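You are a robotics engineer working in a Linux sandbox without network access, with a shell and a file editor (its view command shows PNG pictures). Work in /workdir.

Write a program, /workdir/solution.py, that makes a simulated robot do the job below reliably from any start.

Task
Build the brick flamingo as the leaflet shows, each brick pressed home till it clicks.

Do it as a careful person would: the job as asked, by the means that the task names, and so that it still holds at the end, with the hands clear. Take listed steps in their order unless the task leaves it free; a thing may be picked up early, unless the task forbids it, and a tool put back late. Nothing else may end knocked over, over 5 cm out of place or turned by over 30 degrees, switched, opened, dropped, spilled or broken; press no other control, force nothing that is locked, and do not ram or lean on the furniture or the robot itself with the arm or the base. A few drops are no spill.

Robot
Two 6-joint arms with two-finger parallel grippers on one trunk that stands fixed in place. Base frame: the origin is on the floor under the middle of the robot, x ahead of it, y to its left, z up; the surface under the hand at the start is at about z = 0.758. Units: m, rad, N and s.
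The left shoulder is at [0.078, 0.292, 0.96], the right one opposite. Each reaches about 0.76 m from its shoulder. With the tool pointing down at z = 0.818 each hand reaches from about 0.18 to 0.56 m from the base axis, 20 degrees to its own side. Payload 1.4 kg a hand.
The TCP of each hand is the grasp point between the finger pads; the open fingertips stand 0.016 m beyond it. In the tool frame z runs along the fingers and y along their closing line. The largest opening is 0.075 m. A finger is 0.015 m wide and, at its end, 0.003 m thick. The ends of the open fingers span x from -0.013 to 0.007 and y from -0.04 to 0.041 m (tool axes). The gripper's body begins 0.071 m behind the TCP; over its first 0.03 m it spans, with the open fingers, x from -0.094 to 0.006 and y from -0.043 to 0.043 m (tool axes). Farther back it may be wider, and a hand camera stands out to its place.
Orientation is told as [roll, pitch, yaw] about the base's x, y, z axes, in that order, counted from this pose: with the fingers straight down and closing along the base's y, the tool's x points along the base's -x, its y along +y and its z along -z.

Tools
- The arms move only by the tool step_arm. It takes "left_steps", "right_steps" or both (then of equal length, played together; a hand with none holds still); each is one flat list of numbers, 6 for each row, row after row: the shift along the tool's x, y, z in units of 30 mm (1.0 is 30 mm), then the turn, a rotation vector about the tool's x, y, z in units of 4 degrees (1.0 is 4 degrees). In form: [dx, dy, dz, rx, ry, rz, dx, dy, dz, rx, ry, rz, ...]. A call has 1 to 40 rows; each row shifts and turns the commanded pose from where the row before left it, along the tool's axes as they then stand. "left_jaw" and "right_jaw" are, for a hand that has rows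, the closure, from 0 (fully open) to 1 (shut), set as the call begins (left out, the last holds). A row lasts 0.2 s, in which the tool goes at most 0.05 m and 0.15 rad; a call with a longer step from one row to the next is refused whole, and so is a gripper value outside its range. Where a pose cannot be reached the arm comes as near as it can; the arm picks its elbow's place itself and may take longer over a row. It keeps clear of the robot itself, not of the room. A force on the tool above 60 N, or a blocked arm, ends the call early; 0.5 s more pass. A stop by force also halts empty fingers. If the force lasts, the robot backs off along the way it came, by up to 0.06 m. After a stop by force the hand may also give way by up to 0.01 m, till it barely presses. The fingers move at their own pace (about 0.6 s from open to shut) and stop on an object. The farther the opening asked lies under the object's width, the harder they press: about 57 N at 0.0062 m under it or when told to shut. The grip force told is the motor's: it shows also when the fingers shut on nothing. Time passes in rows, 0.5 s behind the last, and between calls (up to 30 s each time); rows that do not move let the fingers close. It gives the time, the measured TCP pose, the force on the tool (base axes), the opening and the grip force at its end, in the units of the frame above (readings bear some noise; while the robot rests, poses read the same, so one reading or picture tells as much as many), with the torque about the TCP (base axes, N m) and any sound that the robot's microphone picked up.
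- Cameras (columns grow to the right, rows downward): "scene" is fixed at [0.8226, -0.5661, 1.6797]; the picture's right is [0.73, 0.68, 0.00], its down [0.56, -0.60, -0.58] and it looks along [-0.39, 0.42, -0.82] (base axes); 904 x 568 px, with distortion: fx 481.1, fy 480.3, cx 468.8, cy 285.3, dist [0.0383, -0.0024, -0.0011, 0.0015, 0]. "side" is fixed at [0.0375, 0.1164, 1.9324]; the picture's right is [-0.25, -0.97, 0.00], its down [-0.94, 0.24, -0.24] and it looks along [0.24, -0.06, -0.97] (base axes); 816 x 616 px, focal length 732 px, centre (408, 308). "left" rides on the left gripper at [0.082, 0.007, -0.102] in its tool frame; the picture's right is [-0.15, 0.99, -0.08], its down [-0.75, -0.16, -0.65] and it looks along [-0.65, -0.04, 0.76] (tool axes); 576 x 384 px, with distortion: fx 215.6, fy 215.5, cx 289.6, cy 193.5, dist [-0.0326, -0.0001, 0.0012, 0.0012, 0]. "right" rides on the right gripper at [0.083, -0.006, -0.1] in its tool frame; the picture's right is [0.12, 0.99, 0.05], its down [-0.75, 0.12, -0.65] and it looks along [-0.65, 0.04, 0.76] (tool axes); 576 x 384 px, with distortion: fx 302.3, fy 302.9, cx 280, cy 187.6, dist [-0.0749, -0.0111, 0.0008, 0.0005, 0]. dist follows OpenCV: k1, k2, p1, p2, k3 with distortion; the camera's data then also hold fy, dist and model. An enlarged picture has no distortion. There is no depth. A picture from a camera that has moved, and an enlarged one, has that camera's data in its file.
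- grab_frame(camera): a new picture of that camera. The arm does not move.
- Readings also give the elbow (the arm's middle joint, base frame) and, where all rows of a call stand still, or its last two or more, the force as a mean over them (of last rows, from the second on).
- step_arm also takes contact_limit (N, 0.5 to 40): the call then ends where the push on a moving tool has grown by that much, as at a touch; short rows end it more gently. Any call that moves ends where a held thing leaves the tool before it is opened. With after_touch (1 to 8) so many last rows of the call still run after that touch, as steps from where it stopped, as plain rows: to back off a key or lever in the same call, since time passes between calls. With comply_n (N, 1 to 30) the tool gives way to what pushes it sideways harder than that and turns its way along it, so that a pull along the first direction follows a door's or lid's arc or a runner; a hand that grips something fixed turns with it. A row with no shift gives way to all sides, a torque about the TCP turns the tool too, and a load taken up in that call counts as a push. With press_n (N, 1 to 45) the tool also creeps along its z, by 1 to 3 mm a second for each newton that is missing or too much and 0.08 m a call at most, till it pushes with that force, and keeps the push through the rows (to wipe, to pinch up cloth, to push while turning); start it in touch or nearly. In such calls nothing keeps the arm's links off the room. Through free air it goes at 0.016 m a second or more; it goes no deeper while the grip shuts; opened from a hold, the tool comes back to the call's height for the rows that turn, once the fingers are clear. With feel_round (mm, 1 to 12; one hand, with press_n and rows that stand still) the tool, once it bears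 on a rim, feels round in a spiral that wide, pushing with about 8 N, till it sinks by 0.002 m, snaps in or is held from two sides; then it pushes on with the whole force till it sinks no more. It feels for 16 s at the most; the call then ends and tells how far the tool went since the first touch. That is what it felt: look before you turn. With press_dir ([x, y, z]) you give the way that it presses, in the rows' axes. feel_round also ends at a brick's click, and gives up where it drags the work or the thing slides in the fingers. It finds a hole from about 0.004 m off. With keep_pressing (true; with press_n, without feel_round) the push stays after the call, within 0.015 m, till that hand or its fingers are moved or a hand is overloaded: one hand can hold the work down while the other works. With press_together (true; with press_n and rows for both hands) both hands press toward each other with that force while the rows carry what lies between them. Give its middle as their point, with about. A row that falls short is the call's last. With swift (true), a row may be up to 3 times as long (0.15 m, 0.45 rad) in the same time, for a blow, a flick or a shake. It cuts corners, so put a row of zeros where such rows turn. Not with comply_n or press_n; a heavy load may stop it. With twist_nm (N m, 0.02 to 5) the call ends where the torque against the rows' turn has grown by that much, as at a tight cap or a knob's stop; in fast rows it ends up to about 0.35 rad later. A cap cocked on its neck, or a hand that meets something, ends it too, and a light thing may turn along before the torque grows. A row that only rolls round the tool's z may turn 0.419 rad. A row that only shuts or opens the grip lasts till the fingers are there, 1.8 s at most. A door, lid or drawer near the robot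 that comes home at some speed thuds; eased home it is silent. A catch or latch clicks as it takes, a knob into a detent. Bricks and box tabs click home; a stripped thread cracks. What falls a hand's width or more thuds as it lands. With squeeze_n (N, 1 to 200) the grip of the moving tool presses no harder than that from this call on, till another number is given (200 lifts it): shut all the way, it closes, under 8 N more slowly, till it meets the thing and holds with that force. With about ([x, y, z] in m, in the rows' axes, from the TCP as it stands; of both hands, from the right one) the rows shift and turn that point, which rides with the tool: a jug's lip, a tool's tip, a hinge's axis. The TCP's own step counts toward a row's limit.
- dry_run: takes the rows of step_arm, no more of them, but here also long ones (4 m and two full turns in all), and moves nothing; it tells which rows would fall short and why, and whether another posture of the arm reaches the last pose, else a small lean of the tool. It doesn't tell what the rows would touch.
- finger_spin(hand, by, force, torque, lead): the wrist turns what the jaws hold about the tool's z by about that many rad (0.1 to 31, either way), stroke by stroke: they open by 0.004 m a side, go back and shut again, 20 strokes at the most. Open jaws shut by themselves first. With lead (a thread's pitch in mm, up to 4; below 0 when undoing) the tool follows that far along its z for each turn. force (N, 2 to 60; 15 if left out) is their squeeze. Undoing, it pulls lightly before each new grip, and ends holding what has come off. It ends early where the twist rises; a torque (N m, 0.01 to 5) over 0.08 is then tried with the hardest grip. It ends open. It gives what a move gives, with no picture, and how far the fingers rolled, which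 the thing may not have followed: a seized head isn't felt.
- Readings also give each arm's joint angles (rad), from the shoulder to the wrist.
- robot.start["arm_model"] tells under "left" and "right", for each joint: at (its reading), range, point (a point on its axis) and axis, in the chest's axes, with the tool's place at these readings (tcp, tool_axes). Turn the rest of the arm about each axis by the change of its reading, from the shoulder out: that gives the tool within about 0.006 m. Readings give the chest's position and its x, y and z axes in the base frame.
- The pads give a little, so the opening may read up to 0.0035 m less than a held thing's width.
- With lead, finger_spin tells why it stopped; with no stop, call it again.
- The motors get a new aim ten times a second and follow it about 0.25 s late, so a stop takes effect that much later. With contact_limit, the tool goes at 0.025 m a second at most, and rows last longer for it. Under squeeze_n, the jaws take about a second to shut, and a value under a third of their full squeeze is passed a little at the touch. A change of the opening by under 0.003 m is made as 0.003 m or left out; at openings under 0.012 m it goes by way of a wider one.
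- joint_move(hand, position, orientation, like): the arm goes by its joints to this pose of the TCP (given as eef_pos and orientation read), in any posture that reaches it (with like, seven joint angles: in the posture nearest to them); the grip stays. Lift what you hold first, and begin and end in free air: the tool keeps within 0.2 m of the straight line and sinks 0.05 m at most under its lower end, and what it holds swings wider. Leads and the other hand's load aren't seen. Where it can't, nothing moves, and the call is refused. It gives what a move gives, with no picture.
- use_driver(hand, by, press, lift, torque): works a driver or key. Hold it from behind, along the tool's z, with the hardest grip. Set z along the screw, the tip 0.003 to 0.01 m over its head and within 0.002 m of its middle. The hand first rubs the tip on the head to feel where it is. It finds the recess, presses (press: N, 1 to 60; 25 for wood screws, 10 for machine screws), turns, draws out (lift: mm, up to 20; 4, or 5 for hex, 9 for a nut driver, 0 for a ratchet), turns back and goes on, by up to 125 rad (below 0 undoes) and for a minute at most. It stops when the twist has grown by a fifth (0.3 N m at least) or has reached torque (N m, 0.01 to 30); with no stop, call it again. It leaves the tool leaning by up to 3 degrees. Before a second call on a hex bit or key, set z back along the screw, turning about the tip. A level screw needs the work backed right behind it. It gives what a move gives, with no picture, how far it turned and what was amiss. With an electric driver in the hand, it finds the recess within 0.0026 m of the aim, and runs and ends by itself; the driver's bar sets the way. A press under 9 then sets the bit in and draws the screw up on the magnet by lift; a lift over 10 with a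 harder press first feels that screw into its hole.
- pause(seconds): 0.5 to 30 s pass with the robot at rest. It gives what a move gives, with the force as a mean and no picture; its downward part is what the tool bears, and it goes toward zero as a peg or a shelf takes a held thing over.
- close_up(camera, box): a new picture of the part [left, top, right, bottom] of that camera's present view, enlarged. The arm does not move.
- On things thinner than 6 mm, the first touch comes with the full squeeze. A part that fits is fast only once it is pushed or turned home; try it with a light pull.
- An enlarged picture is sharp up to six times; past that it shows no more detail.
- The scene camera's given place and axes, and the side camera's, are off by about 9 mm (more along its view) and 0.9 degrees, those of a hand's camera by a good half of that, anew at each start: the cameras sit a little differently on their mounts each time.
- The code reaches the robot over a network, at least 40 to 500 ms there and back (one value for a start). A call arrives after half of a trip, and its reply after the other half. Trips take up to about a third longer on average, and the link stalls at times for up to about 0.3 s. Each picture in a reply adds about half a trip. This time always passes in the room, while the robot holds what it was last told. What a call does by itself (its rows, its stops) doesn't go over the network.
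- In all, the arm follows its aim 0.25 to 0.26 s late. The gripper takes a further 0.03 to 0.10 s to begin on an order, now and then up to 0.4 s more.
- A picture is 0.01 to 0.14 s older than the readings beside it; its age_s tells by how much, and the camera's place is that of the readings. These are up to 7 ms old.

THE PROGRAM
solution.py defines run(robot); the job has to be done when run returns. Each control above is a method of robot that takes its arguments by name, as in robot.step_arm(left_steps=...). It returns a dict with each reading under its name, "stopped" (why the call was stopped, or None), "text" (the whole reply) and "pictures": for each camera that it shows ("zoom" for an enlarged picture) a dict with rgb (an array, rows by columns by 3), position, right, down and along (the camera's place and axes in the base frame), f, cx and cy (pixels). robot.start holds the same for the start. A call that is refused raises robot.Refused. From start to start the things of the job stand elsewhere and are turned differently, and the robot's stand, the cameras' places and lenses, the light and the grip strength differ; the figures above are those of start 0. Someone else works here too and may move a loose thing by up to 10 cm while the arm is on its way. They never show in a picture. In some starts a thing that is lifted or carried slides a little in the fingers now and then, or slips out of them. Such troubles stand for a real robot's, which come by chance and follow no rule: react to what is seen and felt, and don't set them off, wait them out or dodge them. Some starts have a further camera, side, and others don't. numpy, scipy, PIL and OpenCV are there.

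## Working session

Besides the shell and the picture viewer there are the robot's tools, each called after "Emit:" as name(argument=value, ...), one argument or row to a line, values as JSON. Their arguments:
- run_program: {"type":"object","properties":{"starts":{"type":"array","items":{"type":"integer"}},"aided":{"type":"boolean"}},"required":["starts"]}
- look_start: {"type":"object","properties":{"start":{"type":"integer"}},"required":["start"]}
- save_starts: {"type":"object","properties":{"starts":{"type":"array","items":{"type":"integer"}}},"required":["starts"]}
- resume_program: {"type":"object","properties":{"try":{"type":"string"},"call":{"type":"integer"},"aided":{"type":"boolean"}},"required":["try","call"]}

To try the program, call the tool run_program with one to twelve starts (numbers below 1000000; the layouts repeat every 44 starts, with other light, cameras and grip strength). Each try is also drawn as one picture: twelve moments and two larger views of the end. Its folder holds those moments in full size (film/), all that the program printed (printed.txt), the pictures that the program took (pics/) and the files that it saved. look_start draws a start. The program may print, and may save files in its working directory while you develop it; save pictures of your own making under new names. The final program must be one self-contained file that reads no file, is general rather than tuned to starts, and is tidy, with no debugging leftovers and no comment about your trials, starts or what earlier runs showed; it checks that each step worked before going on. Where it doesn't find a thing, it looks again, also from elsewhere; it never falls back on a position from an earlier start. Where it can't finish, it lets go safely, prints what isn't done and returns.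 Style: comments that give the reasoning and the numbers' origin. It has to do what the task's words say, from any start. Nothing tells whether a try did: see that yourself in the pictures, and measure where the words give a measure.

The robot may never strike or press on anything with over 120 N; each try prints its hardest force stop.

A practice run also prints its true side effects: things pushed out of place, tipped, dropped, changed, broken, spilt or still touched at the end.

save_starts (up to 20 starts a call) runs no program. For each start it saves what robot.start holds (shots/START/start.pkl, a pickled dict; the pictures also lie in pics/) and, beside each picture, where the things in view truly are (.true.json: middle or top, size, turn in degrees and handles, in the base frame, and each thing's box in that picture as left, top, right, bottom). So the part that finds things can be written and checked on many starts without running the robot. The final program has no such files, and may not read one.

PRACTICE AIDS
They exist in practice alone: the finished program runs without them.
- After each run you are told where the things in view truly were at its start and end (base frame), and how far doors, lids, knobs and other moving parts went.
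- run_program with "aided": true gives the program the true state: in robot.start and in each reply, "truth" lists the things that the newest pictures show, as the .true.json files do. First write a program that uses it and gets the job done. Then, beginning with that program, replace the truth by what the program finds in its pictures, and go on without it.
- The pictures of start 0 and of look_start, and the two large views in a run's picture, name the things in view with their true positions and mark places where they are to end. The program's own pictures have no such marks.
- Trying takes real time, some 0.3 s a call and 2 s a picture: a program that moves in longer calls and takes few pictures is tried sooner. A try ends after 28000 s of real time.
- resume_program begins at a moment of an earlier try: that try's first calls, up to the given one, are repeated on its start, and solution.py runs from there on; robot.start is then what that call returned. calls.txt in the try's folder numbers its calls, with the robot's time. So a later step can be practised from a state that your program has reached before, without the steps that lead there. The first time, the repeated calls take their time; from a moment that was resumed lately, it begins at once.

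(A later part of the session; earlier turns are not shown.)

```bash
cd /workdir && cat src/header.txt src/h_plan.py
```

```text
"""Builds the leaflet's brick flamingo on its base plate.

The arms are soft and read some millimetres and degrees wrong, while a brick
has to meet its studs within a millimetre. So whatever matters is measured in
the hand cameras' pictures, by fitting the known shapes to their edges.

1. Survey. The fingers show how each camera sits on its hand, and views of the
   base plate from many postures give the joints' zero errors. Then the
   leaflet, the trays and other clutter are mapped and the bricks are found.
2. For each brick, in the leaflet's order, an arm and a grip are chosen that
   suit both where it lies and where it goes. If there is none, it is put down
   and taken anew on the way, or first drawn nearer.
3. The brick is lined up over its studs, from pictures that show both, set down
   and pushed ever harder till it is heard to click and seen to be down.
4. If a joint was heard to spring meanwhile, the model is pressed together again.

Every step is checked. One that went wrong raises Interrupted, upon which the
hand is lifted clear and the work is planned anew from what is then seen.
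Units are metres, radians and newtons; frames are 4 x 4 matrices.
"""

from g_bench import *


# ----------------------------------------------------------------------------
# Choosing grips, places to put a brick down, paths and viewpoints
# ----------------------------------------------------------------------------

PAD = np.array([-2, 0, 8]) * MM       # middle of the part of a pad that lies on a brick
FINGER_ROOM = 7 * MM                  # the open fingers stand this far off a brick's sides
RAKE_GAP = 40 * MM                    # from this opening on, the gripper's racks are drawn in
STUD_GAP = 13 * MM                    # at this one the fingertips stand on two neighbouring studs
SPAN = WIDEST - 8 * MM                # what is wider than this is pinched by its studs instead,
PINCH = 2 * (PITCH + STUD_RADIUS)     # by three rows of them,
PINCH_GAP = PINCH + 3 * MM            # with the fingertips let down midway between these and the next
LIFT = 32 * MM                        # clears a neighbouring brick and its studs
HOVER = 8 * MM                        # a brick this far over its place is just clear of the studs
EASY_REACH = 0.44                     # from an arm's axis; beyond it the hand begins to lean
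# Choices are weighed in one measure, in which an extra putting down and picking up costs:
REGRIP = 2.5


class Grips:
    """Ways to hold one kind of brick, as tool frames in the brick's frame."""

    def __init__(self, shape, frames, width=None):
        self.shape, self.frames = shape, np.asarray(frames)
        across = np.abs(self.frames[:, :2, 1])
        square = np.linalg.norm(across, axis=1) if shape.form == "round" else across.max(1)
        self.skew = np.arccos(np.minimum(square, 1)).round(3)          # between the pads and the sides
        sides = 2 * shape.half[across.argmax(1)]
        self.pinch, lip = sides > SPAN, (shape.form == "slope") & (across.argmax(1) == 0)
        # A pad is about 30 mm long at a brick's top.
        self.width = np.where(self.pinch, PINCH, sides + 30 * MM * np.tan(self.skew)).round(3)
        if width:                                                      # the fingers only touch it
            self.width[:], self.skew[:], self.pinch[:], lip[:] = width, 0, False, False
        # The height of the lower of the two faces that are gripped.
        self.wall = np.select([self.pinch, lip], [STUD_HEIGHT, SLOPE_LIP], shape.height)
        self.lean = np.arccos(np.clip(-self.frames[:, 2, 2], -1, 1))
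        self.pad = apply(self.frames, [PAD])[:, 0]

    def askew(self, twist, cant):
        """The same grips, turned about the upright and tipped toward one finger."""
        return Grips(self.shape, [shift(*pad) @ spin(EZ, twist) @ spin(np.cross(T[:3, 1], EZ), cant) @ shift(*-pad) @ T
                                  for T, pad in zip(self.frames, self.pad)])


def tip_height(T):
    """The height of the fingers' lowest corner at a tool pose."""
    return apply(T, np.array(Finger.OUTLINE[2:5]) * MM)[:, 2].min()


def leaning_hand(lean, tip):
    """The tool leaning toward its camera, with its pads over the origin and its tips at this height."""
    T = spin(EY, -lean) @ FINGERS_DOWN @ shift(*-PAD)
    return shift(z=tip - tip_height(T)) @ T


def all_grips(shape):
    """The hand leans to reach far out or high up, or to keep clear of something."""
    frames = []
    for heading in range(0, 360, 15 if shape.form == "round" else 90):
        length, width = shape.half[::-1] if heading % 180 else shape.half
        # Any lower, a fingertip would jam between the green plate and the next studs.
        tips, middle = {GREEN_PLATE: (3,), PINK_PLATE: (1.5,)}.get(shape, (5, 8.5, 12)), 0
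        if shape.form == "slope":         # by its back and its lip, or by the higher part of its sides
            tips, middle = ((1.5,), 0) if heading % 180 else (tips, -3 * MM)
        if 2 * width > SPAN:
            frames += [spin(EZ, heading * DEG) @ shift(*stud) @ leaning_hand(lean * DEG, shape.height)
                       for stud in shape.studs.centres[:, ::-1 if heading % 180 else 1] if abs(stud[1]) < width - PITCH
                       for lean in (0, 12, 24, 35, 44, 52)]
        else:
            frames += [shift(middle) @ spin(EZ, heading * DEG) @ shift(along * MM) @ leaning_hand(lean * DEG, tip * MM)
                       for lean in (-38, -30, -20, -10, 0, 10, 20, 30, 38, 45, 51) for tip in tips
                       for along in (-32, -16, -8, 0, 8, 16, 32) if not along or abs(along * MM) < length - 14 * MM]
    return Grips(shape, frames)


GRIPS = {shape: all_grips(shape) for shape in SHAPES}
# Where the hand can't get square to a brick, it comes askew and rights the brick as it shuts.
SKEWS = np.array([(0, 0), (0, -15), (0, 15), (-14, 0), (14, 0), (-28, 0), (28, 0)]) * DEG
SKEWED = {shape: [GRIPS[shape].askew(*skew) for skew in SKEWS[:1 if shape.form == "round" else None]]
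          for shape in SHAPES[1:]}


def like_turns(shape):
    """The turns of a brick that make no difference to gripping it."""
    return spin(EZ, np.arange(0, 360, 15) * DEG) if shape.form == "round" else shape.turns


def at_best_turn(shape, costs):
    """For each of a brick's grips, the least cost among those that differ from it by such a turn."""
    count = len(like_turns(shape))
    return np.tile(np.reshape(costs, (len(costs), count, -1)).min(1), count)


def strain(arm, poses, least):
    """A cost that grows toward the end of the arm's reach, for working at these
    poses and lifting off them."""
    ease = np.minimum(arm.ease(poses), arm.ease(shift(z=LIFT) @ poses) + least / 2)
    near = least / np.maximum(ease, least / 2)
    return np.where(near < 1.8, 0.03 / least * near + 0.15 * near ** 4, np.inf)


def sweep(width):
    """The openings that the fingers go through to take something, with room for the arm's error."""
    return width - 2 * MM, width + 2 * FINGER_ROOM + 3 * MM


def cluttered(bench, points):
    """A cost for points of the hand that dip into clutter; a limited one, as that may be mere paint."""
    depth = (bench.table + CLUTTER_HEIGHT - points[..., 2]) * read_map(bench.clutter, points)
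    return np.clip(depth.max(-1) / (1.5 * MM), 0, 7)


def crowding(arm, grips, poses, cost, relief, bench=None):
    """The cost, raised steeply where the hand comes near something; with a bench, for its clutter too."""
    # Beside a thin plate the fingertips have to go down between the studs.
    margin = 4.5 * MM if grips.shape.height == BRICK_HEIGHT else -2.5 * MM
    for width in np.unique(grips.width):
        chosen = np.isfinite(cost) & (grips.width == width)
        placed = arm.placed(poses[chosen], arm.hull(*sweep(width)))
        lack = np.maximum(margin + read_map(relief, placed) - placed[..., 2], 9 * MM * near_trunk(placed)).max(-1)
        cost[chosen] += np.where(lack < 8 * MM, (lack / (1.7 * MM)) ** 2, np.inf)
        if bench:            # fingers that come askew can't feel a rim in time, and would turn the tray by it
            cost[chosen] += cluttered(bench, placed) * (1 + grips.skew[chosen] / (12 * DEG))
    return cost


def doubt(arm, shape, poses, bench):
    """A cost for a hand whose camera is dazzled, above all by a white brick; and for tool poses like
    those tried in vain: with the camera on the same side, or the fingers at the same places."""
    return arm.glare * (20 if shape.colour == "white" else 4) + sum(
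        3 * bell((poses - tried)[..., :3, 3], 30 * MM)
        * (bell((poses - tried)[..., :3, 0], 0.4) + bell(np.cross(poses[..., :3, 1], tried[:3, 1]), 0.4))
        for tried in bench.tried)


def taking_cost(arm, grips, T, relief, bench):
    """For each grip, the cost of picking a brick up at T, or of putting it down there."""
    poses = shift(z=max(bench.table - T[2, 3], 0)) @ T @ grips.frames
    cost = strain(arm, poses, 0.02) + (grips.lean / (35 * DEG)) ** 2 + doubt(arm, grips.shape, poses, bench)
    cost += np.linalg.norm(grips.pad[:, :2], axis=1) / (60 * MM) + grips.pad[:, 2] / (25 * MM)
    cost += 3 * (grips.wall < grips.shape.height)
    cost[grips.pinch & (grips.skew > 10 * DEG)] = np.inf
    return crowding(arm, grips, poses, cost, relief, bench)


def approach_height(T):
    """A hand that leans toward its camera has to be higher for that to look down on the brick."""
    return 50 * MM + 60 * MM * np.maximum(-T[..., 2, 0], 0)


def picking_cost(arms, brick, relief, bench):
    """The cost of picking a brick up with each skew, arm and grip; it is higher
    where the camera can't see the brick."""
    costs = []
    for grips, arm in itertools.product(SKEWED[brick.shape], arms):
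        poses = brick.pose @ grips.frames
        eyes = (poses @ arm.mount)[:, :3, 3] + np.outer(approach_height(poses), EZ)
        # Fingers that lean far meet the brick with their corners only, and askew may nip it away.
        nipping = 5.5 * np.sqrt(grips.skew / (14 * DEG)) * (1 + (grips.lean / (65 * DEG)) ** 4)
        costs.append(taking_cost(arm, grips, brick.pose, relief, bench) + nipping + 5 * hidden(relief, eyes, brick.pose[:3, 3]))
    return np.reshape(costs, (-1, len(arms), len(costs[0])))


def seat_of(step):
    """The middle of the studs that carry this step's brick, on the plate."""
    shape, slot = FLAMINGO[step]
    studs = np.vstack([apply(T, np.insert(part.studs.centres, 2, part.height, 1)) for part, T in FLAMINGO[:step]])
    return studs[(np.abs(apply(inv(slot), studs)) < np.r_[shape.half, MM]).all(1)].mean(0)


def fitting_cost(arm, grips, step, bench, relief):
    """For each of the brick's like turns and each grip, the cost of pressing it
    on: best with an upright hand right over the studs."""
    shape, slot = FLAMINGO[step]
    slots = slot @ shape.turns
    poses = (bench.plate @ slots)[:, None] @ grips.frames
    off = np.linalg.norm((apply(slots, grips.pad) - seat_of(step))[..., :2], axis=-1)
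    cost = 4 * strain(arm, poses, 0.08) + (grips.lean / (16 * DEG)) ** 2 + (off / (8 * MM)) ** 2
    cost += doubt(arm, shape, poses, bench)
    cost[:, (grips.lean > 35 * DEG) | (grips.skew > 5 * DEG) | (grips.wall < shape.height)] = np.inf
    # Past the brick, the camera has to see the model close under it.
    corners = np.vstack([apply(T, part.corners) for part, T in FLAMINGO[:step]])
    for way, index in np.argwhere(np.isfinite(cost)):
        below = apply(inv(slots[way]), corners)
        seen = ~shape.body.hides(below - HOVER * EZ, (grips.frames[index] @ arm.mount)[:3, 3])
        cost[way, index] += (min(below[seen, 2].max(initial=-60 * MM), 0) / (25 * MM)) ** 2
    return crowding(arm, grips, poses, cost, relief)


def free_spots(bench, shape, room, most=28):
    """Frames at which a brick could be put down, spread over the table, and a
    cost for each that grows as things stand nearer."""
    places = lattice(np.arange(0.15, 0.62, 0.012), np.arange(-0.6, 0.6, 0.012), [bench.table])
    # Near the middle both arms reach, so those places come first.
    worth = np.minimum(read_map(room, places), shape.reach + 30 * MM) - 0.06 * np.abs(places[:, 1])
    worth -= 0.03 * places[:, 0]
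    chosen = []
    for place in places[np.argsort(-worth)]:
        if len(chosen) < most and read_map(room, place) > shape.half.min() + 10 * MM \
                and all(norm(place - other) > 0.035 + 0.15 * abs(place[1]) for other in chosen):
            chosen.append(place)
    yaws = [0] if shape.form == "round" else np.arange(0, 360 / shape.symmetry, 30) * DEG
    spots = np.array([shift(*place) @ spin(EZ, yaw) for place in chosen for yaw in yaws]).reshape(-1, 4, 4)
    gap = read_map(room, apply(spots, shape.sole)).min(-1)
    return spots[gap > 10 * MM], 15 * MM / gap[gap > 10 * MM]


class Route:
    """The cheapest ways to get a brick onto the model. Where no single grip of
    one arm suits both ends, the brick is put down and taken anew on the way."""

    def __init__(self, bench, arms, brick):
        self.bench, self.arms, self.brick = bench, arms, brick
        self.renew()

    def renew(self):
        self.relief, self.spots = self.bench.relief(without=[self.brick]), None

    def plan_stops(self):
        """For each free spot, the cost of going on from there with one or two grips."""
        bench, grips = self.bench, GRIPS[self.brick.shape]
        self.spots, tight = free_spots(bench, grips.shape, bench.free_room(self.relief))
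        handling = np.stack([self.handling(arm, grips, self.relief) for arm in self.arms], 1)
        finish = np.array([self.fitting(arm, grips).min(0) for arm in self.arms])
        for _ in range(2):
            self.onward = REGRIP + tight + (handling + finish).min((1, 2))
            stopping = (handling + self.onward[:, None, None]).min(0, initial=np.inf)
            finish = np.minimum(finish, at_best_turn(grips.shape, stopping))

    def handling(self, arm, grips, relief):
        costs = [taking_cost(arm, grips, spot, relief, self.bench) for spot in self.spots]
        return np.reshape(costs, (-1, len(grips.frames)))

    def fitting(self, arm, grips):
        shallow = np.maximum(grips.pad[:, 2] - BRICK_HEIGHT - 2 * MM, 0)      # held by its very top
        return fitting_cost(arm, grips, len(self.bench.built), self.bench, self.relief) + (shallow / (0.7 * MM)) ** 2

    def stopping(self, arm, grips):
        """For each spot and grip, the cost of putting the brick down there and going on."""
        if self.spots is None:
            self.plan_stops()
        return self.handling(arm, grips, self.relief) + self.onward[:, None]

    def plan(self):
        """Choose the arm and the grip to pick the brick up with; gives the whole way's cost."""
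        grips, taking = GRIPS[self.brick.shape], picking_cost(self.arms, self.brick, self.relief, self.bench)
        finish = np.array([self.fitting(arm, grips).min(0) for arm in self.arms])
        if (taking + finish).min() >= taking.min() + finish.min() + REGRIP + 1.5:
            stopping = [self.stopping(arm, grips).min(0, initial=np.inf) for arm in self.arms]
            finish = np.minimum(finish, at_best_turn(grips.shape, stopping))
        skew, which, index = cheapest(taking + finish)
        self.arm, self.square, self.grip = self.arms[which], grips.frames[index], SKEWED[grips.shape][skew].frames[index]
        return (taking + finish).min()


class Clearing(Route):
    """The ways to move a brick to where it can still be reached later, when the
    table will look like the future relief."""

    def __init__(self, bench, arms, brick, future):
        super().__init__(bench, arms, brick)
        self.future = future

    def fitting(self, arm, grips):
        return np.full((1, len(grips.frames)), np.inf)

    def plan_stops(self):
        grips, relief = GRIPS[self.brick.shape], np.maximum(self.relief, self.future)
        self.spots, tight = free_spots(self.bench, grips.shape, self.bench.free_room(relief))
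        self.onward = 2 * tight + np.hstack([self.handling(arm, grips, relief) for arm in self.arms]).min(1)


def walled_in(bench, arms):
    """Clearings for the bricks that will be hard to get at once the model has grown."""
    for brick in list(bench.loose):
        last_use = max(step for step, (shape, _) in enumerate(FLAMINGO) if shape is brick.shape)
        if norm((brick.pose - bench.plate)[:3, 3]) < 0.25 and last_use > len(bench.built):
            now, later = (bench.relief([brick], parts=parts) for parts in (bench.built, FLAMINGO[:last_use]))
            if picking_cost(arms, brick, later, bench).min() > picking_cost(arms, brick, now, bench).min() + REGRIP + 2:
                yield Clearing(bench, arms, brick, later)


def best_slide(bench, arms, urgency):
    """The shift that brings the plate within easy reach, if one is worth the
    trouble, and clearings for the bricks that lie in its way."""
    moves = lattice(np.arange(-16, 3) * 0.01, np.arange(-15, 16) * 0.01, [0])
    length, way = np.linalg.norm(moves, axis=1), np.linspace(0, moves, 9)[1:]
    far = np.min([np.linalg.norm((bench.plate[:3, 3] + moves - arm.kin.base)[:, :2], axis=1) for arm in arms], axis=0)
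    cost = urgency * (np.maximum(far - EASY_REACH, 0) / 0.026) ** 3 + 3 * REGRIP * (length > 0) + 20 * length
    swept = way[:, :, None] + apply(bench.plate, BASE.sole)
    standing = distance_map((bench.clutter > 0) | (bench.relief(bench.loose, parts=[]) > bench.table + MM))
    cost += 600 * length * (read_map(standing, swept) < 4 * MM).any(2).mean(0)
    cost += (read_map(distance_map(bench.top), swept[-1]).max(1) / (8 * MM)) ** 2
    blocking = {}
    for brick in bench.loose:
        beyond = np.abs(apply(inv(bench.plate), apply(brick.pose, brick.shape.corners) - way[:, :, None]))[..., :2] - BASE.half
        gap = beyond.max(3).min(2)
        blocking[brick] = (length > 0) & ((gap.min(0) < 4 * MM) | (gap[-1] < 14 * MM))
    best = (cost + 1.5 * REGRIP * sum(blocking.values())).argmin()
    trace("   slide plan", far[length == 0][0], moves[best] / MM, far[best], cost[best], sum(b[best] for b in blocking.values())) if far[length == 0][0] > 0.48 else 0  # DEV
    future = bench.relief(bench.loose, parts=FLAMINGO, plate=shift(*moves[best]) @ bench.plate, margin=10 * MM)
    return moves[best], [Clearing(bench, arms, brick, future) for brick in blocking if blocking[brick][best]]


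def rakes(shape, point):
    """Ways to set one fingertip among a brick's studs. Tipped toward that
    finger, the hand can lean more, and so reach farther, than for a grip."""
    hook = shift(*point, shape.height + MM)
    frames = [hook @ spin(EZ, heading * DEG) @ spin(EX, side * cant * DEG) @ FINGERS_DOWN
              @ shift(0, side * (RAKE_GAP / 2 + 3 * MM), -16 * MM)
              for heading in range(0, 360, 10) for side in (1, -1) for cant in (20, 35, 50, 58, 64, 69)]
    return Grips(shape, frames, RAKE_GAP - 2 * FINGER_ROOM)


def best_rake(bench, arms, brick):
    """The arm, the hook and the shift with which to draw a brick to where it is
    easier to grip; None if that isn't worth the trouble."""
    shape, studs, relief = brick.shape, brick.shape.studs.centres, bench.relief([brick])

    def trouble(T):
        misses = sum(norm((tried - T)[:3, 3]) < 45 * MM for tried in bench.tried)
        return picking_cost(arms, Brick(shape, T), relief, bench).min() + 3 * misses

    best, room = (trouble(brick.pose) - 2.5 * REGRIP, None), bench.free_room(relief)
    for back, heading in itertools.product((PITCH / 2, 0), spin(EZ, np.arange(0, 360, 15) * DEG)):
        # Drawn by its top, a brick tips over unless its sole reaches well ahead of the fingertip.
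        ahead = (inv(brick.pose) @ heading)[:2, 0]
        point = np.clip(studs.mean(0) - back * ahead, studs.min(0), studs.max(0))
        tipping = 1.5 * (shape.studs.top * np.abs(ahead) / (shape.half - point * np.sign(ahead))).max() ** 4
        if tipping > best[0]:
            continue
        hooks = rakes(shape, point)
        costs = np.array([taking_cost(arm, hooks, brick.pose, relief, bench) for arm in arms])
        which, index = cheapest(costs)
        arm, hook = arms[which], hooks.frames[index]
        way = np.array([shift(*length * heading[:3, 0]) @ brick.pose for length in np.arange(1, 14) * 0.01])
        along = Grips(shape, inv(brick.pose) @ way @ hook, hooks.width[0])
        cost = np.maximum.accumulate(np.maximum(taking_cost(arm, along, brick.pose, relief, bench), costs.min()))
        # The brick may graze things, but not shove one along by more than 3 cm.
        soles = apply(way, lattice(*[np.linspace(-half, half, 5) for half in shape.half - 7 * MM], [0]))
        cost += tipping + back / PITCH + 3 * np.cumsum(read_map(room, soles).min(1) == 0)
        cost[3:][np.cumsum(read_map(bench.clutter, soles).any(1))[:-3] > 0] = np.inf
        for T, so_far in zip(way[2::3], cost[2::3]):
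            if so_far < best[0]:
                best = min(best, (so_far + trouble(T), (arm, hook, (T - brick.pose)[:3, 3])), key=lambda option: option[0])
    return best[1]


def stud_touches(shape, along):
    """Ways to hold the fingertips 3 mm over the pair of studs that far along a brick."""
    frames = [shift(along) @ spin(EZ, heading * DEG) @ shift(aside * MM) @ leaning_hand(lean * DEG, shape.studs.top + 3 * MM)
              for heading in range(0, 360, 180 if len(shape.studs.centres) == 2 else 90)
              for lean in range(-30, 31, 10) for aside in (0, 3, 6)]
    return Grips(shape, frames, STUD_GAP)


def best_path(bench, arm, goal, gap):
    """Joint angles to go through for the tool to get to goal. Paths stay low
    and over the table, so that a brick that slips out neither tumbles nor is lost."""
    points, tight, wide = arm.bulk(gap), bench.relief(), bench.relief(margin=18 * MM)
    ends, limits = (arm.pose, goal), arm.kin.limits.T + arm.offsets + [[0.04], [-0.04]]
    limits[0, 2] = 20 * DEG - arm.kin.fore_angle

    def bypass(T, height, inward):
        move = -inward * unit((T[:3, 3] - arm.kin.base) * [1, 1, 0]) + max(height - T[2, 3], 0) * EZ
        q = arm.kin.inverse(shift(*move) @ T)
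        return np.clip(q, *limits) if move.any() else q

    best = np.inf, None
    for detour in sorted(lattice([0, 0.03, 0.07, 0.12, 0.17, 0.22], *[[0, 0.06, 0.14]] * 2), key=sum):
        if 6 * detour.sum() > best[0]:
            break
        height = min(T[2, 3] for T in ends) + detour[0]
        path = [arm.joints, *(bypass(T, height, inward) for T, inward in zip(ends, detour[1:])), arm.kin.inverse(goal)]
        poses = arm.kin.forward(np.vstack([np.linspace(a, b, int(np.abs(b - a) @ [20, 20, 20, 10, 10, 5]) + 2)[1:]
                                           for a, b in zip(path, path[1:])]))
        placed = arm.placed(poses, points)
        cost = 6 * detour.sum() + 30 * np.sum(clearance(tight, placed) < 3 * MM)
        cost += np.sum(np.clip(1 - clearance(wide, placed) / (18 * MM), 0, 1))
        cost += 30 * np.sum(near_trunk(placed).max(1) ** 2)
        if arm.held:
            cost += 0.1 * np.sum(read_map(bench.top, poses[:, :3, 3]) == 0)
        best = min(best, (cost, path), key=lambda option: option[0])
    if best[0] > 20: trace("   tight path", best[0])  # DEV
    return [b for a, b in zip(best[1], best[1][1:]) if np.abs(b - a).max() > 1e-6]


# Camera frames (in the tool's axes) round a target: bearing, elevation, distance, twist.
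VIEW_PLAN = lattice(np.arange(-60, 61, 30) * DEG, np.array([38, 50, 62, 75, 88, 100]) * DEG,
                    [0.21, 0.27, 0.34, 0.42, 0.5, 0.6], np.array([-60, 0, 60]) * DEG)
VIEWS = np.array([spin(EZ, bearing) @ spin(EY, elevation - np.pi / 2) @ shift(z=distance) @ spin(EZ, twist)
                  @ spin(EY, CLEAR_VIEW) @ FINGERS_DOWN for bearing, elevation, distance, twist in VIEW_PLAN])


def viewpoints(bench, arm, target, distance):
    """Tool poses from which the hand's camera sees the target, best first: from
    about that distance, steeply, and without a long way to go."""
    outward = target - arm.kin.base
    poses = shift(*target) @ spin(EZ, np.arctan2(outward[1], outward[0])) @ VIEWS @ shift(*-arm.mount[:3, 3])
    _, elevation, far, twist = VIEW_PLAN.T
    cost = (np.log(far / distance) / 0.35) ** 2 + ((elevation - 70 * DEG) / (22 * DEG)) ** 2 + np.abs(twist) / 2
    cost += np.abs(arm.kin.inverse(poses) - arm.joints).sum(1) / 4
    placed = arm.placed(poses, arm.bulk(WIDEST))
    usable = (arm.ease(poses) > 0.06) & (clearance(bench.relief(margin=20 * MM), placed) > 25 * MM)
    usable &= ~near_trunk(placed).any(1)
    cost += 5 * hidden(bench.relief(), (poses @ arm.mount)[:, :3, 3], target)
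    # Taller things, which aren't mapped, stand toward the table's ends.
    _, y, z = np.moveaxis(placed, -1, 0)
    cost += (np.minimum(np.abs(y) - 0.45, bench.table + 0.26 - z).max(1).clip(0) / (25 * MM)) ** 2
    return poses[usable][np.argsort(cost[usable])]


def unlike(arm, poses, count):
    """The first of the poses, and then those whose postures differ the most."""
    postures, chosen = arm.kin.inverse(poses), [0]
    while len(chosen) < min(count, len(poses)):
        chosen.append(np.linalg.norm(postures[:, None] - postures[chosen], axis=2).min(1).argmax())
    return poses[chosen[:len(poses)]]
```

```bash
cd /workdir && cat src/k_build.py
```

```text
from j_join import *


# ----------------------------------------------------------------------------
# Picking up, putting down and pressing on
# ----------------------------------------------------------------------------

PATIENCE = 20             # so many rounds of work may pass before the next brick is on
# The steps whose bricks carry no other.
TOPS = [step for step, (shape, _) in enumerate(FLAMINGO) if shape in (GREEN_PLATE, WHITE_SLOPE, RED_SLOPE, PINK_PLATE)]


class Builder(Lookout):
    def __init__(self, robot):
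        super().__init__(robot)
        self.route = self.taken_at = None       # of the brick in hand

    def reach_for(self, arm, brick, grip, span):
        """Bring the open hand to a loose brick. Someone may have moved that
        meanwhile, so it is looked at from above and again from close by."""
        bench, shape, planned = self.bench, brick.shape, brick.pose

        def hindrance(T):
            return cluttered(bench, apply(T @ grip, arm.hull(*sweep(span))))

        foreseen = hindrance(planned)
        bench.tried.append(planned @ grip)
        self.go_near(arm, arm.above(planned @ grip, approach_height(planned @ grip)), span + 2 * FINGER_ROOM)
        place, radius = planned[:3, 3], shape.reach + 25 * MM
        picture = arm.look(ball(place, radius), 1.0)
        self.take_in(picture, place, radius + 40 * MM, brick)
        if brick not in bench.loose:
            self.last_seen = place
            raise Interrupted(f"the {shape.name} is no longer there")
        goal, first, brick.approached = brick.pose @ grip, not brick.approached, True
        bench.chart_round(brick, picture, clear_part(arm, picture))
        keep("approach", n=arm.robot.n, before=foreseen, after=hindrance(brick.pose))  # DEV
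        if off_by(shape, inv(planned) @ brick.pose) > 12 * MM or arm.ease(goal) < -0.02 \
                or first and hindrance(brick.pose) > foreseen + 2:
            trace("   hindrance", foreseen, hindrance(brick.pose))  # DEV
            if first:
                bench.tried.pop()
            raise Interrupted(f"the {shape.name} lies otherwise than was thought")
        arm.glide(arm.above(goal, LIFT), shift(z=3 * MM) @ goal)
        # Seen between the fingertips, the brick is placed free of the arm's errors.
        picture = arm.look(around(shape, brick.pose, 7 * MM), 1.0)
        fit = locate_brick(picture, shape, brick.pose, 6 * MM)
        seen = arm.camera @ fit.pose
        trace("   down", fit.score, (seen - brick.pose)[:3, 3] / MM, (arm.pose - seen @ grip)[:3, 3] / MM)  # DEV
        if fit.score < 0.4:
            raise Interrupted(f"the {shape.name} is not between the fingers")
        brick.pose = frame(brick.pose[:3, :3], seen[:3, 3])
        arm.settle(brick.pose @ grip, 1.2 * MM)
        trace("   settled", (arm.pose - brick.pose @ grip)[:3, 3] / MM)  # DEV

    @staticmethod
    def clasp(arm, goal, span, wall, most):
        """Shut the fingers on a brick's sides, gently at first: a tray whose rim they squeezed
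        along with the brick would be flung aside. Where they meet one, they try again, up to
        most higher. Gives the height that they went up."""
        for higher in np.linspace(0, most, int(most / (2 * MM)) + 1):
            if higher:
                arm.grip(span + 2 * FINGER_ROOM)
                arm.settle(shift(z=higher) @ goal, 0.8 * MM)
            miss = (arm.pose - shift(z=higher) @ goal)[:3, 3]
            if miss[2] > wall / 4 + 1.5 * MM or norm(miss) > 10 * MM:
                break                            # the hand has come down on something
            arm.send([arm.read] * 5, 10 * MM, gap=0, squeeze_n=2)
            trace("   gently", arm.gap / MM, (arm.pose - goal)[:3, 3] / MM)  # DEV
            if arm.gap < span + 4 * MM:
                arm.grip(0)
                break
        return higher

    def pinch(self, arm, parts, place, grip):
        """Let the fingertips down among the studs of what lies at place, and shut them. With
        about a millimetre to spare, this may take several goes. Tells whether they hold."""
        for _ in range(5):
            arm.glide(shift(z=HOVER) @ place @ grip)
            arm.grip(PINCH_GAP)
            fit = locate_level(arm.look(around(parts[0][0], place, 7 * MM), 1.0), parts, place, 7 * MM)
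            trace("   over studs", fit.score, mmdeg(inv(place) @ arm.camera @ fit.pose))  # DEV
            if fit.score < 0.5:
                break
            place = upright(arm.camera @ fit.pose)
            arm.settle(shift(z=HOVER) @ place @ grip, 1.2 * MM)
            self.land(arm, place @ grip)
            trace("   on studs", mmdeg(inv(place @ grip) @ arm.pose))  # DEV
            # Shut any farther, fingertips that have landed on top of the studs would wedge between two.
            arm.grip(PINCH - 5 * MM)
            trace("   pinched", arm.gap / MM, mmdeg(inv(place @ grip) @ arm.pose))  # DEV
            if arm.gap > PINCH - 3 * MM:
                return True
        return False

    def pick(self, route):
        bench, arm, brick, grip, shape = self.bench, route.arm, route.brick, route.grip, route.brick.shape
        both = Grips(shape, [route.square, grip])
        (width, span), wall, higher = both.width, both.wall[0], 0
        trace("pick", arm.hand, shape.name, brick.pose[:3, 3] / MM, "lean", Grips(shape, [grip]).lean / DEG, "twist", Grips(shape, [grip]).skew[0] / DEG + 90 * both.pinch[0], "pad", Grips(shape, [grip]).pad[0] / MM, arm.kin.inverse(brick.pose @ grip))  # DEV
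        if both.pinch[0]:
            self.reach_for(arm, brick, shift(z=HOVER) @ grip, PINCH_GAP - 2 * FINGER_ROOM)
            if not self.pinch(arm, [(shape, np.eye(4))], brick.pose, grip):
                raise Interrupted(f"the fingertips did not get between the studs of the {shape.name}")
            arm.grip(0)
        else:
            self.reach_for(arm, brick, grip, span)
            # The pads still hold by the topmost 2.7 mm of the sides.
            higher = self.clasp(arm, brick.pose @ grip, span, wall, max(wall - 2.7 * MM - tip_height(route.square), 0))
        if not width - 4 * MM < arm.gap < width + 3.5 * MM:
            bench.tried += [arm.pose] * 2        # a touch leaves less doubt than a picture
            raise Interrupted(f"the fingers did not shut on the {shape.name}")
        bench.loose.remove(brick)
        self.route, self.taken_at = route, arm.pose
        arm.held, brick.pose = brick, inv(shift(z=higher) @ route.square)
        arm.glide(arm.above(arm.pose, 45 * MM))

    @staticmethod
    def check_hold(arm):
        """Measure how the brick sits in the fingers, where it may have slid or
        turned; tells whether it was seen."""
        brick = arm.held
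        if arm.gap < 8 * MM:
            raise Interrupted(f"the {brick.shape.name} slipped out")
        picture = arm.look(around(brick.shape, arm.pose @ brick.pose, 13 * MM), 1.0)
        slips = [shift(*PAD + 7 * MM * depth * EZ) @ turn([0, 10 * DEG * pitch, 0]) @ shift(*-PAD)
                 @ brick.pose @ spin(EZ, 12 * DEG * twist)
                 for pitch, depth, twist in sorted(lattice(range(-4, 5), [0, 1], range(-4, 5)), key=norm)
                 if not twist or abs(pitch) + depth < 2]
        fit = best_fit((locate_brick(picture, brick.shape, arm.pose @ slip, 10 * MM) for slip in slips), 0.62)
        trace("   hold", fit.score, mmdeg(inv(brick.pose) @ arm.mount @ fit.pose), arm.gap / MM)  # DEV
        keep("hold", n=arm.robot.n, shape=brick.shape.name, pose=fit.pose, mount=arm.mount, gap=arm.gap)  # DEV
        if fit.score > 0.42:
            brick.pose = arm.mount @ fit.pose
        return fit.score > 0.42

    def put_down(self, arm, spot):
        brick = arm.held
        trace("put", arm.hand, brick.shape.name, spot[:3, 3] / MM, yaw_of(spot) / DEG)  # DEV
        self.bench.tried.append(spot @ inv(brick.pose))
        self.go_near(arm, arm.above(spot @ inv(brick.pose), 45 * MM))
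        if not self.check_hold(arm) or arm.ease(spot @ inv(brick.pose)) < -0.02:
            raise Interrupted(f"the {brick.shape.name} has turned in the fingers")
        # The arm is soft enough to stop harmlessly on a tray's floor, 5 mm higher.
        self.land(arm, spot @ inv(brick.pose))
        trace("   landed", mmdeg(inv(spot) @ arm.pose @ brick.pose))  # DEV
        if (arm.pose @ brick.pose - spot)[2, 3] > 10 * MM:
            paint(self.bench.clutter, apply(spot, brick.shape.sole), 1)
            raise Interrupted("something lies where the brick was to be put down")
        self.bench.tried.pop()
        self.leave(arm)

    def put_back(self, arm):
        trace("put back")  # DEV
        self.bench.tried.append(self.taken_at)
        self.go_near(arm, arm.above(self.taken_at, 45 * MM))
        self.land(arm, self.taken_at)
        self.leave(arm)

    @staticmethod
    def land(arm, goal):
        """Go down to goal and rest lightly on what is there."""
        commands = arm.leading(arm.kin.inverse(straight_way(arm.pose, goal)))
        arm.send(commands + [commands[-1] + TOUCH * arm.bearing(goal, apply(goal, PAD))], 10 * MM)

    @staticmethod
    def draw(arm, move):
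        """Move along the table, resting lightly on what is under the fingertips."""
        way = straight_way(arm.pose, shift(*move) @ arm.pose)
        arm.send([command + TOUCH * arm.bearing(T, apply(T, PAD))
                  for command, T in zip(arm.leading(arm.kin.inverse(way)), way)], 8 * MM)
        arm.send([arm.read], 10 * MM)

    def rake(self, brick, arm, hook, move):
        trace("rake", arm.hand, brick.shape.name, brick.pose[:3, 3] / MM, move / MM, arm.kin.inverse(brick.pose @ hook))  # DEV
        self.reach_for(arm, brick, shift(z=HOVER) @ hook, RAKE_GAP - 2 * FINGER_ROOM)
        self.land(arm, brick.pose @ hook)
        trace("   hooked", (arm.pose - brick.pose @ hook)[:3, 3] / MM)  # DEV
        self.draw(arm, move)
        self.bench.tried.append(arm.pose)
        brick.pose = shift(*move) @ brick.pose
        self.last_seen = brick.pose[:3, 3]
        self.leave_brick(arm, brick.shape, inv(hook), 0)
        self.inspect(self.last_seen, brick)

    def let_go(self, arm, room, rise):
        """Open the jaws by room and lift the hand off; rise() tells how far the work has
        come along. What clings to a finger is set down and let go once more, and
        rocking the hand frees a fingertip that is jammed between studs."""
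        low, gap, tip = arm.pose, arm.gap + room, shift(z=16 * MM)
        for strokes in (0, 0, 10, 10, 20):
            arm.grip(gap)
            rocking = [shift(z=0.7 * MM * (k % 10)) @ low @ tip @ spin(EY, (-1) ** k * 12 * DEG) @ inv(tip)
                       for k in range(strokes)]
            arm.glide(*rocking, arm.above(low, LIFT), step=8 * MM)
            if rise() < LIFT / 3:
                return
            trace("   CLINGS")  # DEV
            arm.glide(low, step=8 * MM)
            arm.grip(gap - room - 6 * MM)
            self.land(arm, low)
        raise GiveUp("a brick sticks to the fingers")

    def leave_brick(self, arm, shape, held, room):
        """Let go of a loose brick that lies at held in the tool's frame."""
        place = arm.pose @ held

        def rise():
            picture = arm.look(around(shape, arm.pose @ held, 20 * MM), 1.0)
            guesses = [place] + [arm.pose @ shift(y=side * room / 2) @ held for side in (-1, 1)]
            fit = best_fit((locate_brick(picture, shape, guess, 12 * MM) for guess in guesses), 0.65)
            trace("   left brick", fit.score, mmdeg(inv(place) @ arm.camera @ fit.pose))  # DEV
            return (arm.camera @ fit.pose - place)[2, 3] if fit.score > 0.5 else 0

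        self.let_go(arm, room, rise)

    def leave(self, arm):
        brick = arm.held
        arm.send([arm.read], 10 * MM)            # opened under a load, the hand would lunge
        self.bench.loose.append(Brick(brick.shape, resting(arm.pose @ brick.pose)))
        arm.held, pinched = None, Grips(brick.shape, [inv(brick.pose)]).pinch[0]
        self.leave_brick(arm, brick.shape, brick.pose, PINCH_GAP - arm.gap if pinched else 2 * FINGER_ROOM)

    def attach(self, arm, slot):
        bench, shape, step = self.bench, arm.held.shape, len(self.bench.built)
        trace("attach", arm.hand, shape.name, arm.kin.inverse(bench.plate @ slot @ inv(arm.held.pose)), "lean", Grips(shape, [inv(arm.held.pose)]).lean[0] / DEG)  # DEV
        bench.tried.append(bench.plate @ slot @ inv(arm.held.pose))
        joining = Joining(bench, arm, slot)
        self.travel(arm, joining.tool_for(1, LIFT))
        if not self.check_hold(arm):
            raise Interrupted(f"the {shape.name} is not seen in the fingers")
        try:
            rest = joining.run()
        except self.mishaps as why:
            if not joining.caught and arm.clicks == joining.clicks:
                raise
            trace("   let go, caught:", why)  # DEV
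            rest = joining.unloaded()            # carried off, the brick would take the model along
        arm.send([rest], 10 * MM)
        arm.held, self.last_seen = None, arm.pose[:3, 3]
        if joining.home:
            bench.built = FLAMINGO[:step + 1]
        # Among the plate's studs there is little room to open.
        self.let_go(arm, 5 * MM if shape is GREEN_PLATE else 2 * FINGER_ROOM, lambda: self.model_rise(arm))
        if not joining.home:
            self.press_home(arm, step, joining.clicks)
        bench.built, bench.tried, self.last_seen = FLAMINGO[:step + 1], [], None

    def model_rise(self, arm):
        bench = self.bench
        fit = recognise_build(arm.look(apply(bench.plate, BASE.corners)), bench.table, bench.built, bench.plate)
        trace("   left", fit and mmdeg(inv(bench.plate) @ arm.camera @ fit.pose))  # DEV
        return (arm.camera @ fit.pose - bench.plate)[2, 3] if fit else 0

    def seating(self, arm, step):
        """How high this step's brick sits over its place, now that the hand has left it."""
        bench, (shape, slot) = self.bench, FLAMINGO[step]
        picture = arm.look(ball((bench.plate @ slot)[:3, 3], 48 * MM), 1.0)
        rough = best_fit((locate_level(picture, FLAMINGO[:step + 1] + bench.built[step + 1:], bench.plate, radius)
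                          for radius in (6 * MM, 13 * MM)), 0.7).pose
        fits = {height: Fit(picture, FLAMINGO[:step] + [(shape, slot @ shift(z=height))] + bench.built[step + 1:], rough)
                for height in np.arange(0, 4.5, 0.7) * MM}
        scores = {height: fit.outline.score(fit.pose, fit.outline.part == step) for height, fit in fits.items()}
        height = max(fits, key=lambda height: scores[height] + fits[height].score)
        trace("   seating", height / MM, list(scores.values()), fits[height].score)  # DEV
        if min(scores[height], fits[height].score) < 0.4:
            raise Interrupted(f"the {shape.name} has not stayed on its studs")
        bench.plate = upright(picture.camera @ fits[height].pose @ slot) @ inv(slot)
        return height

    def push_studs(self, arms, step, force, aside=0):
        """Press on a brick of the model with the fingertips."""
        bench, (shape, slot) = self.bench, FLAMINGO[step]
        along = np.clip(apply(inv(slot), push_point(step, aside))[0], *shape.studs.centres[[0, -1], 0])
        touches, relief = stud_touches(shape, along), bench.relief(parts=bench.built[:step] + bench.built[step + 1:])
        costs = np.array([fitting_cost(arm, touches, step, bench, relief)[0] - (arm is self.active) for arm in arms])
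        if not np.isfinite(costs.min()):
            raise Interrupted(f"the top of the {shape.name} is out of reach")
        which, index = cheapest(costs)
        arm, touch, place = arms[which], touches.frames[index], bench.plate @ slot
        self.travel(arm, arm.above(place @ touch, 20 * MM), STUD_GAP)
        # A brick that sits askew is found by itself; one that the tower hides, by the tower.
        picture = arm.look(ball(place[:3, 3], 48 * MM), 1.0)
        groups = [(shape, np.eye(4))], [(part, inv(slot) @ T) for part, T in bench.built]
        fit = best_fit((locate_level(picture, parts, place, radius) for radius in (5 * MM, 12 * MM) for parts in groups), 0.65)
        trace("   top seen", fit.score, len(set(fit.outline.part)), mmdeg(inv(place) @ picture.camera @ fit.pose))  # DEV
        if fit.score > 0.5:
            place = upright(picture.camera @ fit.pose)
        goal = place @ touch
        arm.glide(goal)
        arm.settle(goal, 1.5 * MM)
        trace("   top settled", step, arm.hand, costs.min(), touches.lean[index] / DEG, mmdeg(inv(goal) @ arm.pose))  # DEV
        clicks = arm.clicks  # DEV
        landed = arm.sent + arm.kin.inverse(shift(z=-3 * MM) @ arm.pose) - arm.joints
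        arm.push(landed, force, apply(place, along * EX))
        trace("   top press", force, arm.clicks - clicks, mmdeg(inv(goal) @ arm.pose))  # DEV
        arm.glide(arm.above(arm.pose, 20 * MM), step=8 * MM)

    def press_home(self, arm, step, clicks):
        """For a brick that had to be let go before it was seen and heard to go home."""
        for force, aside in PUSHES[1:]:
            if self.seating(arm, step) < STUD_HEIGHT / 2 and arm.clicks > clicks:
                return
            self.push_studs([arm], step, force, aside)
        if self.seating(arm, step) > MM:
            raise Interrupted(f"the {FLAMINGO[step][0].name} would not go home")

    def deliver(self, arm):
        """Take the held brick to the model, or to a spot from which it can go on."""
        bench, brick, route = self.bench, arm.held, self.route
        if not self.check_hold(arm):
            return self.put_back(arm)
        fitting, stopping = route.fitting(arm, Grips(brick.shape, [inv(brick.pose)]))[:, 0], np.zeros(0)
        if fitting.min() > REGRIP + 2:
            stopping = route.stopping(arm, Grips(brick.shape, like_turns(brick.shape) @ inv(brick.pose)))
        trace("deliver", fitting, stopping.min(initial=np.inf))  # DEV
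        if stopping.min(initial=np.inf) + 1 < fitting.min():
            spot, way = cheapest(stopping)
            return self.put_down(arm, route.spots[spot] @ like_turns(brick.shape)[way])
        if not np.isfinite(fitting.min()):
            return self.put_back(arm)
        planned = bench.plate
        if not self.check_build(arm):
            self.find_build()
        if off_by(BASE, inv(planned) @ bench.plate) > 15 * MM:
            raise Interrupted("the model has moved")
        return self.attach(arm, FLAMINGO[len(bench.built)][1] @ brick.shape.turns[fitting.argmin()])

    def slide_plate(self, move):
        """Draw the plate along the table; tells whether a hand can do that."""
        bench, grips, relief = self.bench, GRIPS[BASE], self.bench.relief(parts=self.bench.built[1:])
        costs = np.array([sum(taking_cost(arm, grips, shift(*share * move) @ bench.plate, relief, bench) for share in (0, 1))
                          for arm in self.arms])
        if not np.isfinite(costs.min()):
            return False
        which, index = cheapest(costs)
        arm, grip = self.arms[which], grips.frames[index]
        trace("slide", move / MM, arm.hand, costs.min(), grips.pad[index] / MM, grips.lean[index] / DEG)  # DEV
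        bench.tried.append(bench.plate @ grip)
        self.travel(arm, arm.above(bench.plate @ grip, LIFT), PINCH_GAP)
        if self.pinch(arm, bench.built, bench.plate, grip):
            self.draw(arm, move)
            bench.plate = shift(*move) @ bench.plate
        self.let_go(arm, PINCH_GAP - arm.gap, lambda: self.model_rise(arm))
        if not self.check_build(arm):
            self.find_build()
        trace("   slid to", bench.plate[:3, 3] / MM, yaw_of(bench.plate) / DEG)  # DEV
        self.choose_facing()
        return True

    def choose_facing(self):
        """The bare plate looks the same turned round, so the flamingo may face either way."""
        bench, options = self.bench, []
        for bench.plate in bench.plate @ BASE.turns[:2 if len(bench.built) == 1 else 1]:
            reliefs = ((step, bench.relief(bench.loose, parts=FLAMINGO[:step])) for step in range(1, len(FLAMINGO)))
            costs = [min(fitting_cost(arm, GRIPS[FLAMINGO[step][0]], step, bench, relief).min() for arm in self.arms)
                     for step, relief in reliefs]
            trace("facing", np.array(costs))  # DEV
            options.append((np.minimum(costs, 50).sum(), bench.plate))
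        bench.plate = min(options, key=lambda option: option[0])[1]

    def make_room(self, urgency=1):
        """Bring the plate within easy reach, and move bricks that are in its way
        or that the model would wall in. Tells whether anything was done."""
        move, clearings = best_slide(self.bench, self.arms, urgency)
        for route in clearings if move.any() else walled_in(self.bench, self.arms):
            if np.isfinite(route.plan()):
                trace("clearing")  # DEV
                self.pick(route)
                self.deliver(route.arm)
                return True
        return move.any() and self.slide_plate(move)

    def fetch(self):
        """Pick up a brick for the next step of the leaflet and deliver it."""
        bench = self.bench
        shape, *later = (shape for shape, _ in FLAMINGO[len(bench.built):])
        # A brick that went missing may lie in the way, so it is sought even if a like one is at hand.
        self.search([shape] + later * (self.last_seen is not None), self.last_seen)
        self.last_seen, options = None, []
        for brick in sorted((brick for brick in bench.loose if brick.shape is shape),
                            key=lambda brick: norm((brick.pose - bench.plate)[:3, 3])):
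            route = Route(bench, self.arms, brick)
            options.append((route.plan(), route))
            if options[-1][0] < REGRIP + 1:
                break
        if not options:
            raise GiveUp(f"no {shape.name} was found")
        cost, route = min(options, key=lambda option: option[0])
        trace("plan", [option[0] for option in options])  # DEV
        raking = best_rake(bench, self.arms, route.brick)
        if raking:
            self.rake(route.brick, *raking)
        elif np.isfinite(cost):
            self.pick(route)
            self.deliver(route.arm)
        elif not any(self.make_room(urgency) for urgency in (2, 5, 20, 100)):
            raise GiveUp(f"the {shape.name} cannot be brought to its place")

    def recover(self):
        """After something went wrong, get the hand clear."""
        arm = self.active
        if arm is None:
            return
        if arm.held and arm.gap < 8 * MM:
            arm.held, self.last_seen = None, arm.pose[:3, 3]
        if not arm.held:
            arm.send([arm.read] * 2, 10 * MM, gap=arm.gap + 5 * MM)
        arm.glide(arm.above(arm.pose, LIFT))

    @contextlib.contextmanager
    def attempt(self):
        try:
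            yield
        except self.mishaps as why:
            trace("INTERRUPTED", why)  # DEV
            with contextlib.suppress(*self.mishaps):
                self.recover()

    def add_brick(self):
        """Work till one more brick is on the model."""
        bench, step = self.bench, len(self.bench.built)
        for count in range(PATIENCE):
            checkpoint(self)  # DEV
            with self.attempt():
                if not self.surveyed:
                    self.survey()
                    self.choose_facing()
                elif self.active and self.active.held:
                    self.route.renew()
                    self.deliver(self.active)
                elif count > PATIENCE / 2 or not self.make_room():
                    self.fetch()
            if len(bench.built) > step:
                trace("BUILT", step)  # DEV
                return
        raise GiveUp("too many attempts failed")

    @property
    def fast_joints(self):
        return sum(arm.clicks - arm.pops for arm in self.arms)

    def firm_up(self):
        """Pressing one brick on can spring another's joint. The tops are then pressed
        once more, and all bricks under them with them. Tells whether all are fast."""
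        # Two joints that spring at once make one sound, so after a pop the count alone won't do.
        due, sure = len(FLAMINGO) - 1, not any(arm.pops for arm in self.arms)
        # Two bricks share the top plate's load, so the later rounds press over each of them in turn.
        for force, aside in (26, 0), (38, -8), (38, 8), (42, 0):
            checkpoint(self)  # DEV
            trace("firm up", sure, self.fast_joints, due)  # DEV
            if sure and self.fast_joints >= due:
                break
            due, sure = max(due, self.fast_joints), True
            with self.attempt():
                self.check_build(self.nearer_arm(self.bench.plate[:3, 3]))
            for step in TOPS[::-1]:
                with self.attempt():
                    self.push_studs(self.arms, step, force, aside)
            self.withdraw()
        return self.fast_joints >= due

    def withdraw(self):
        """Leave nothing in the fingers and nothing touched."""
        arm = self.active
        with contextlib.suppress(*self.mishaps):
            if arm and arm.held:
                self.put_back(arm)
        for _ in range(3):
            with self.attempt():
                if self.active:
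                    self.park(self.active)

    def build(self):
        try:
            while len(self.bench.built) < len(FLAMINGO):
                self.add_brick()
        except GiveUp as why:
            left = ", ".join(shape.name for shape, _ in FLAMINGO[len(self.bench.built):])
            print(f"Not finished, as {why}. Still to go on: {left}.")
            return
        finally:
            self.withdraw()
        if not self.firm_up():
            print("All bricks are on, but a joint may be loose: not every one was heard to click home.")


def run(robot):
    Builder(robot).build()
```

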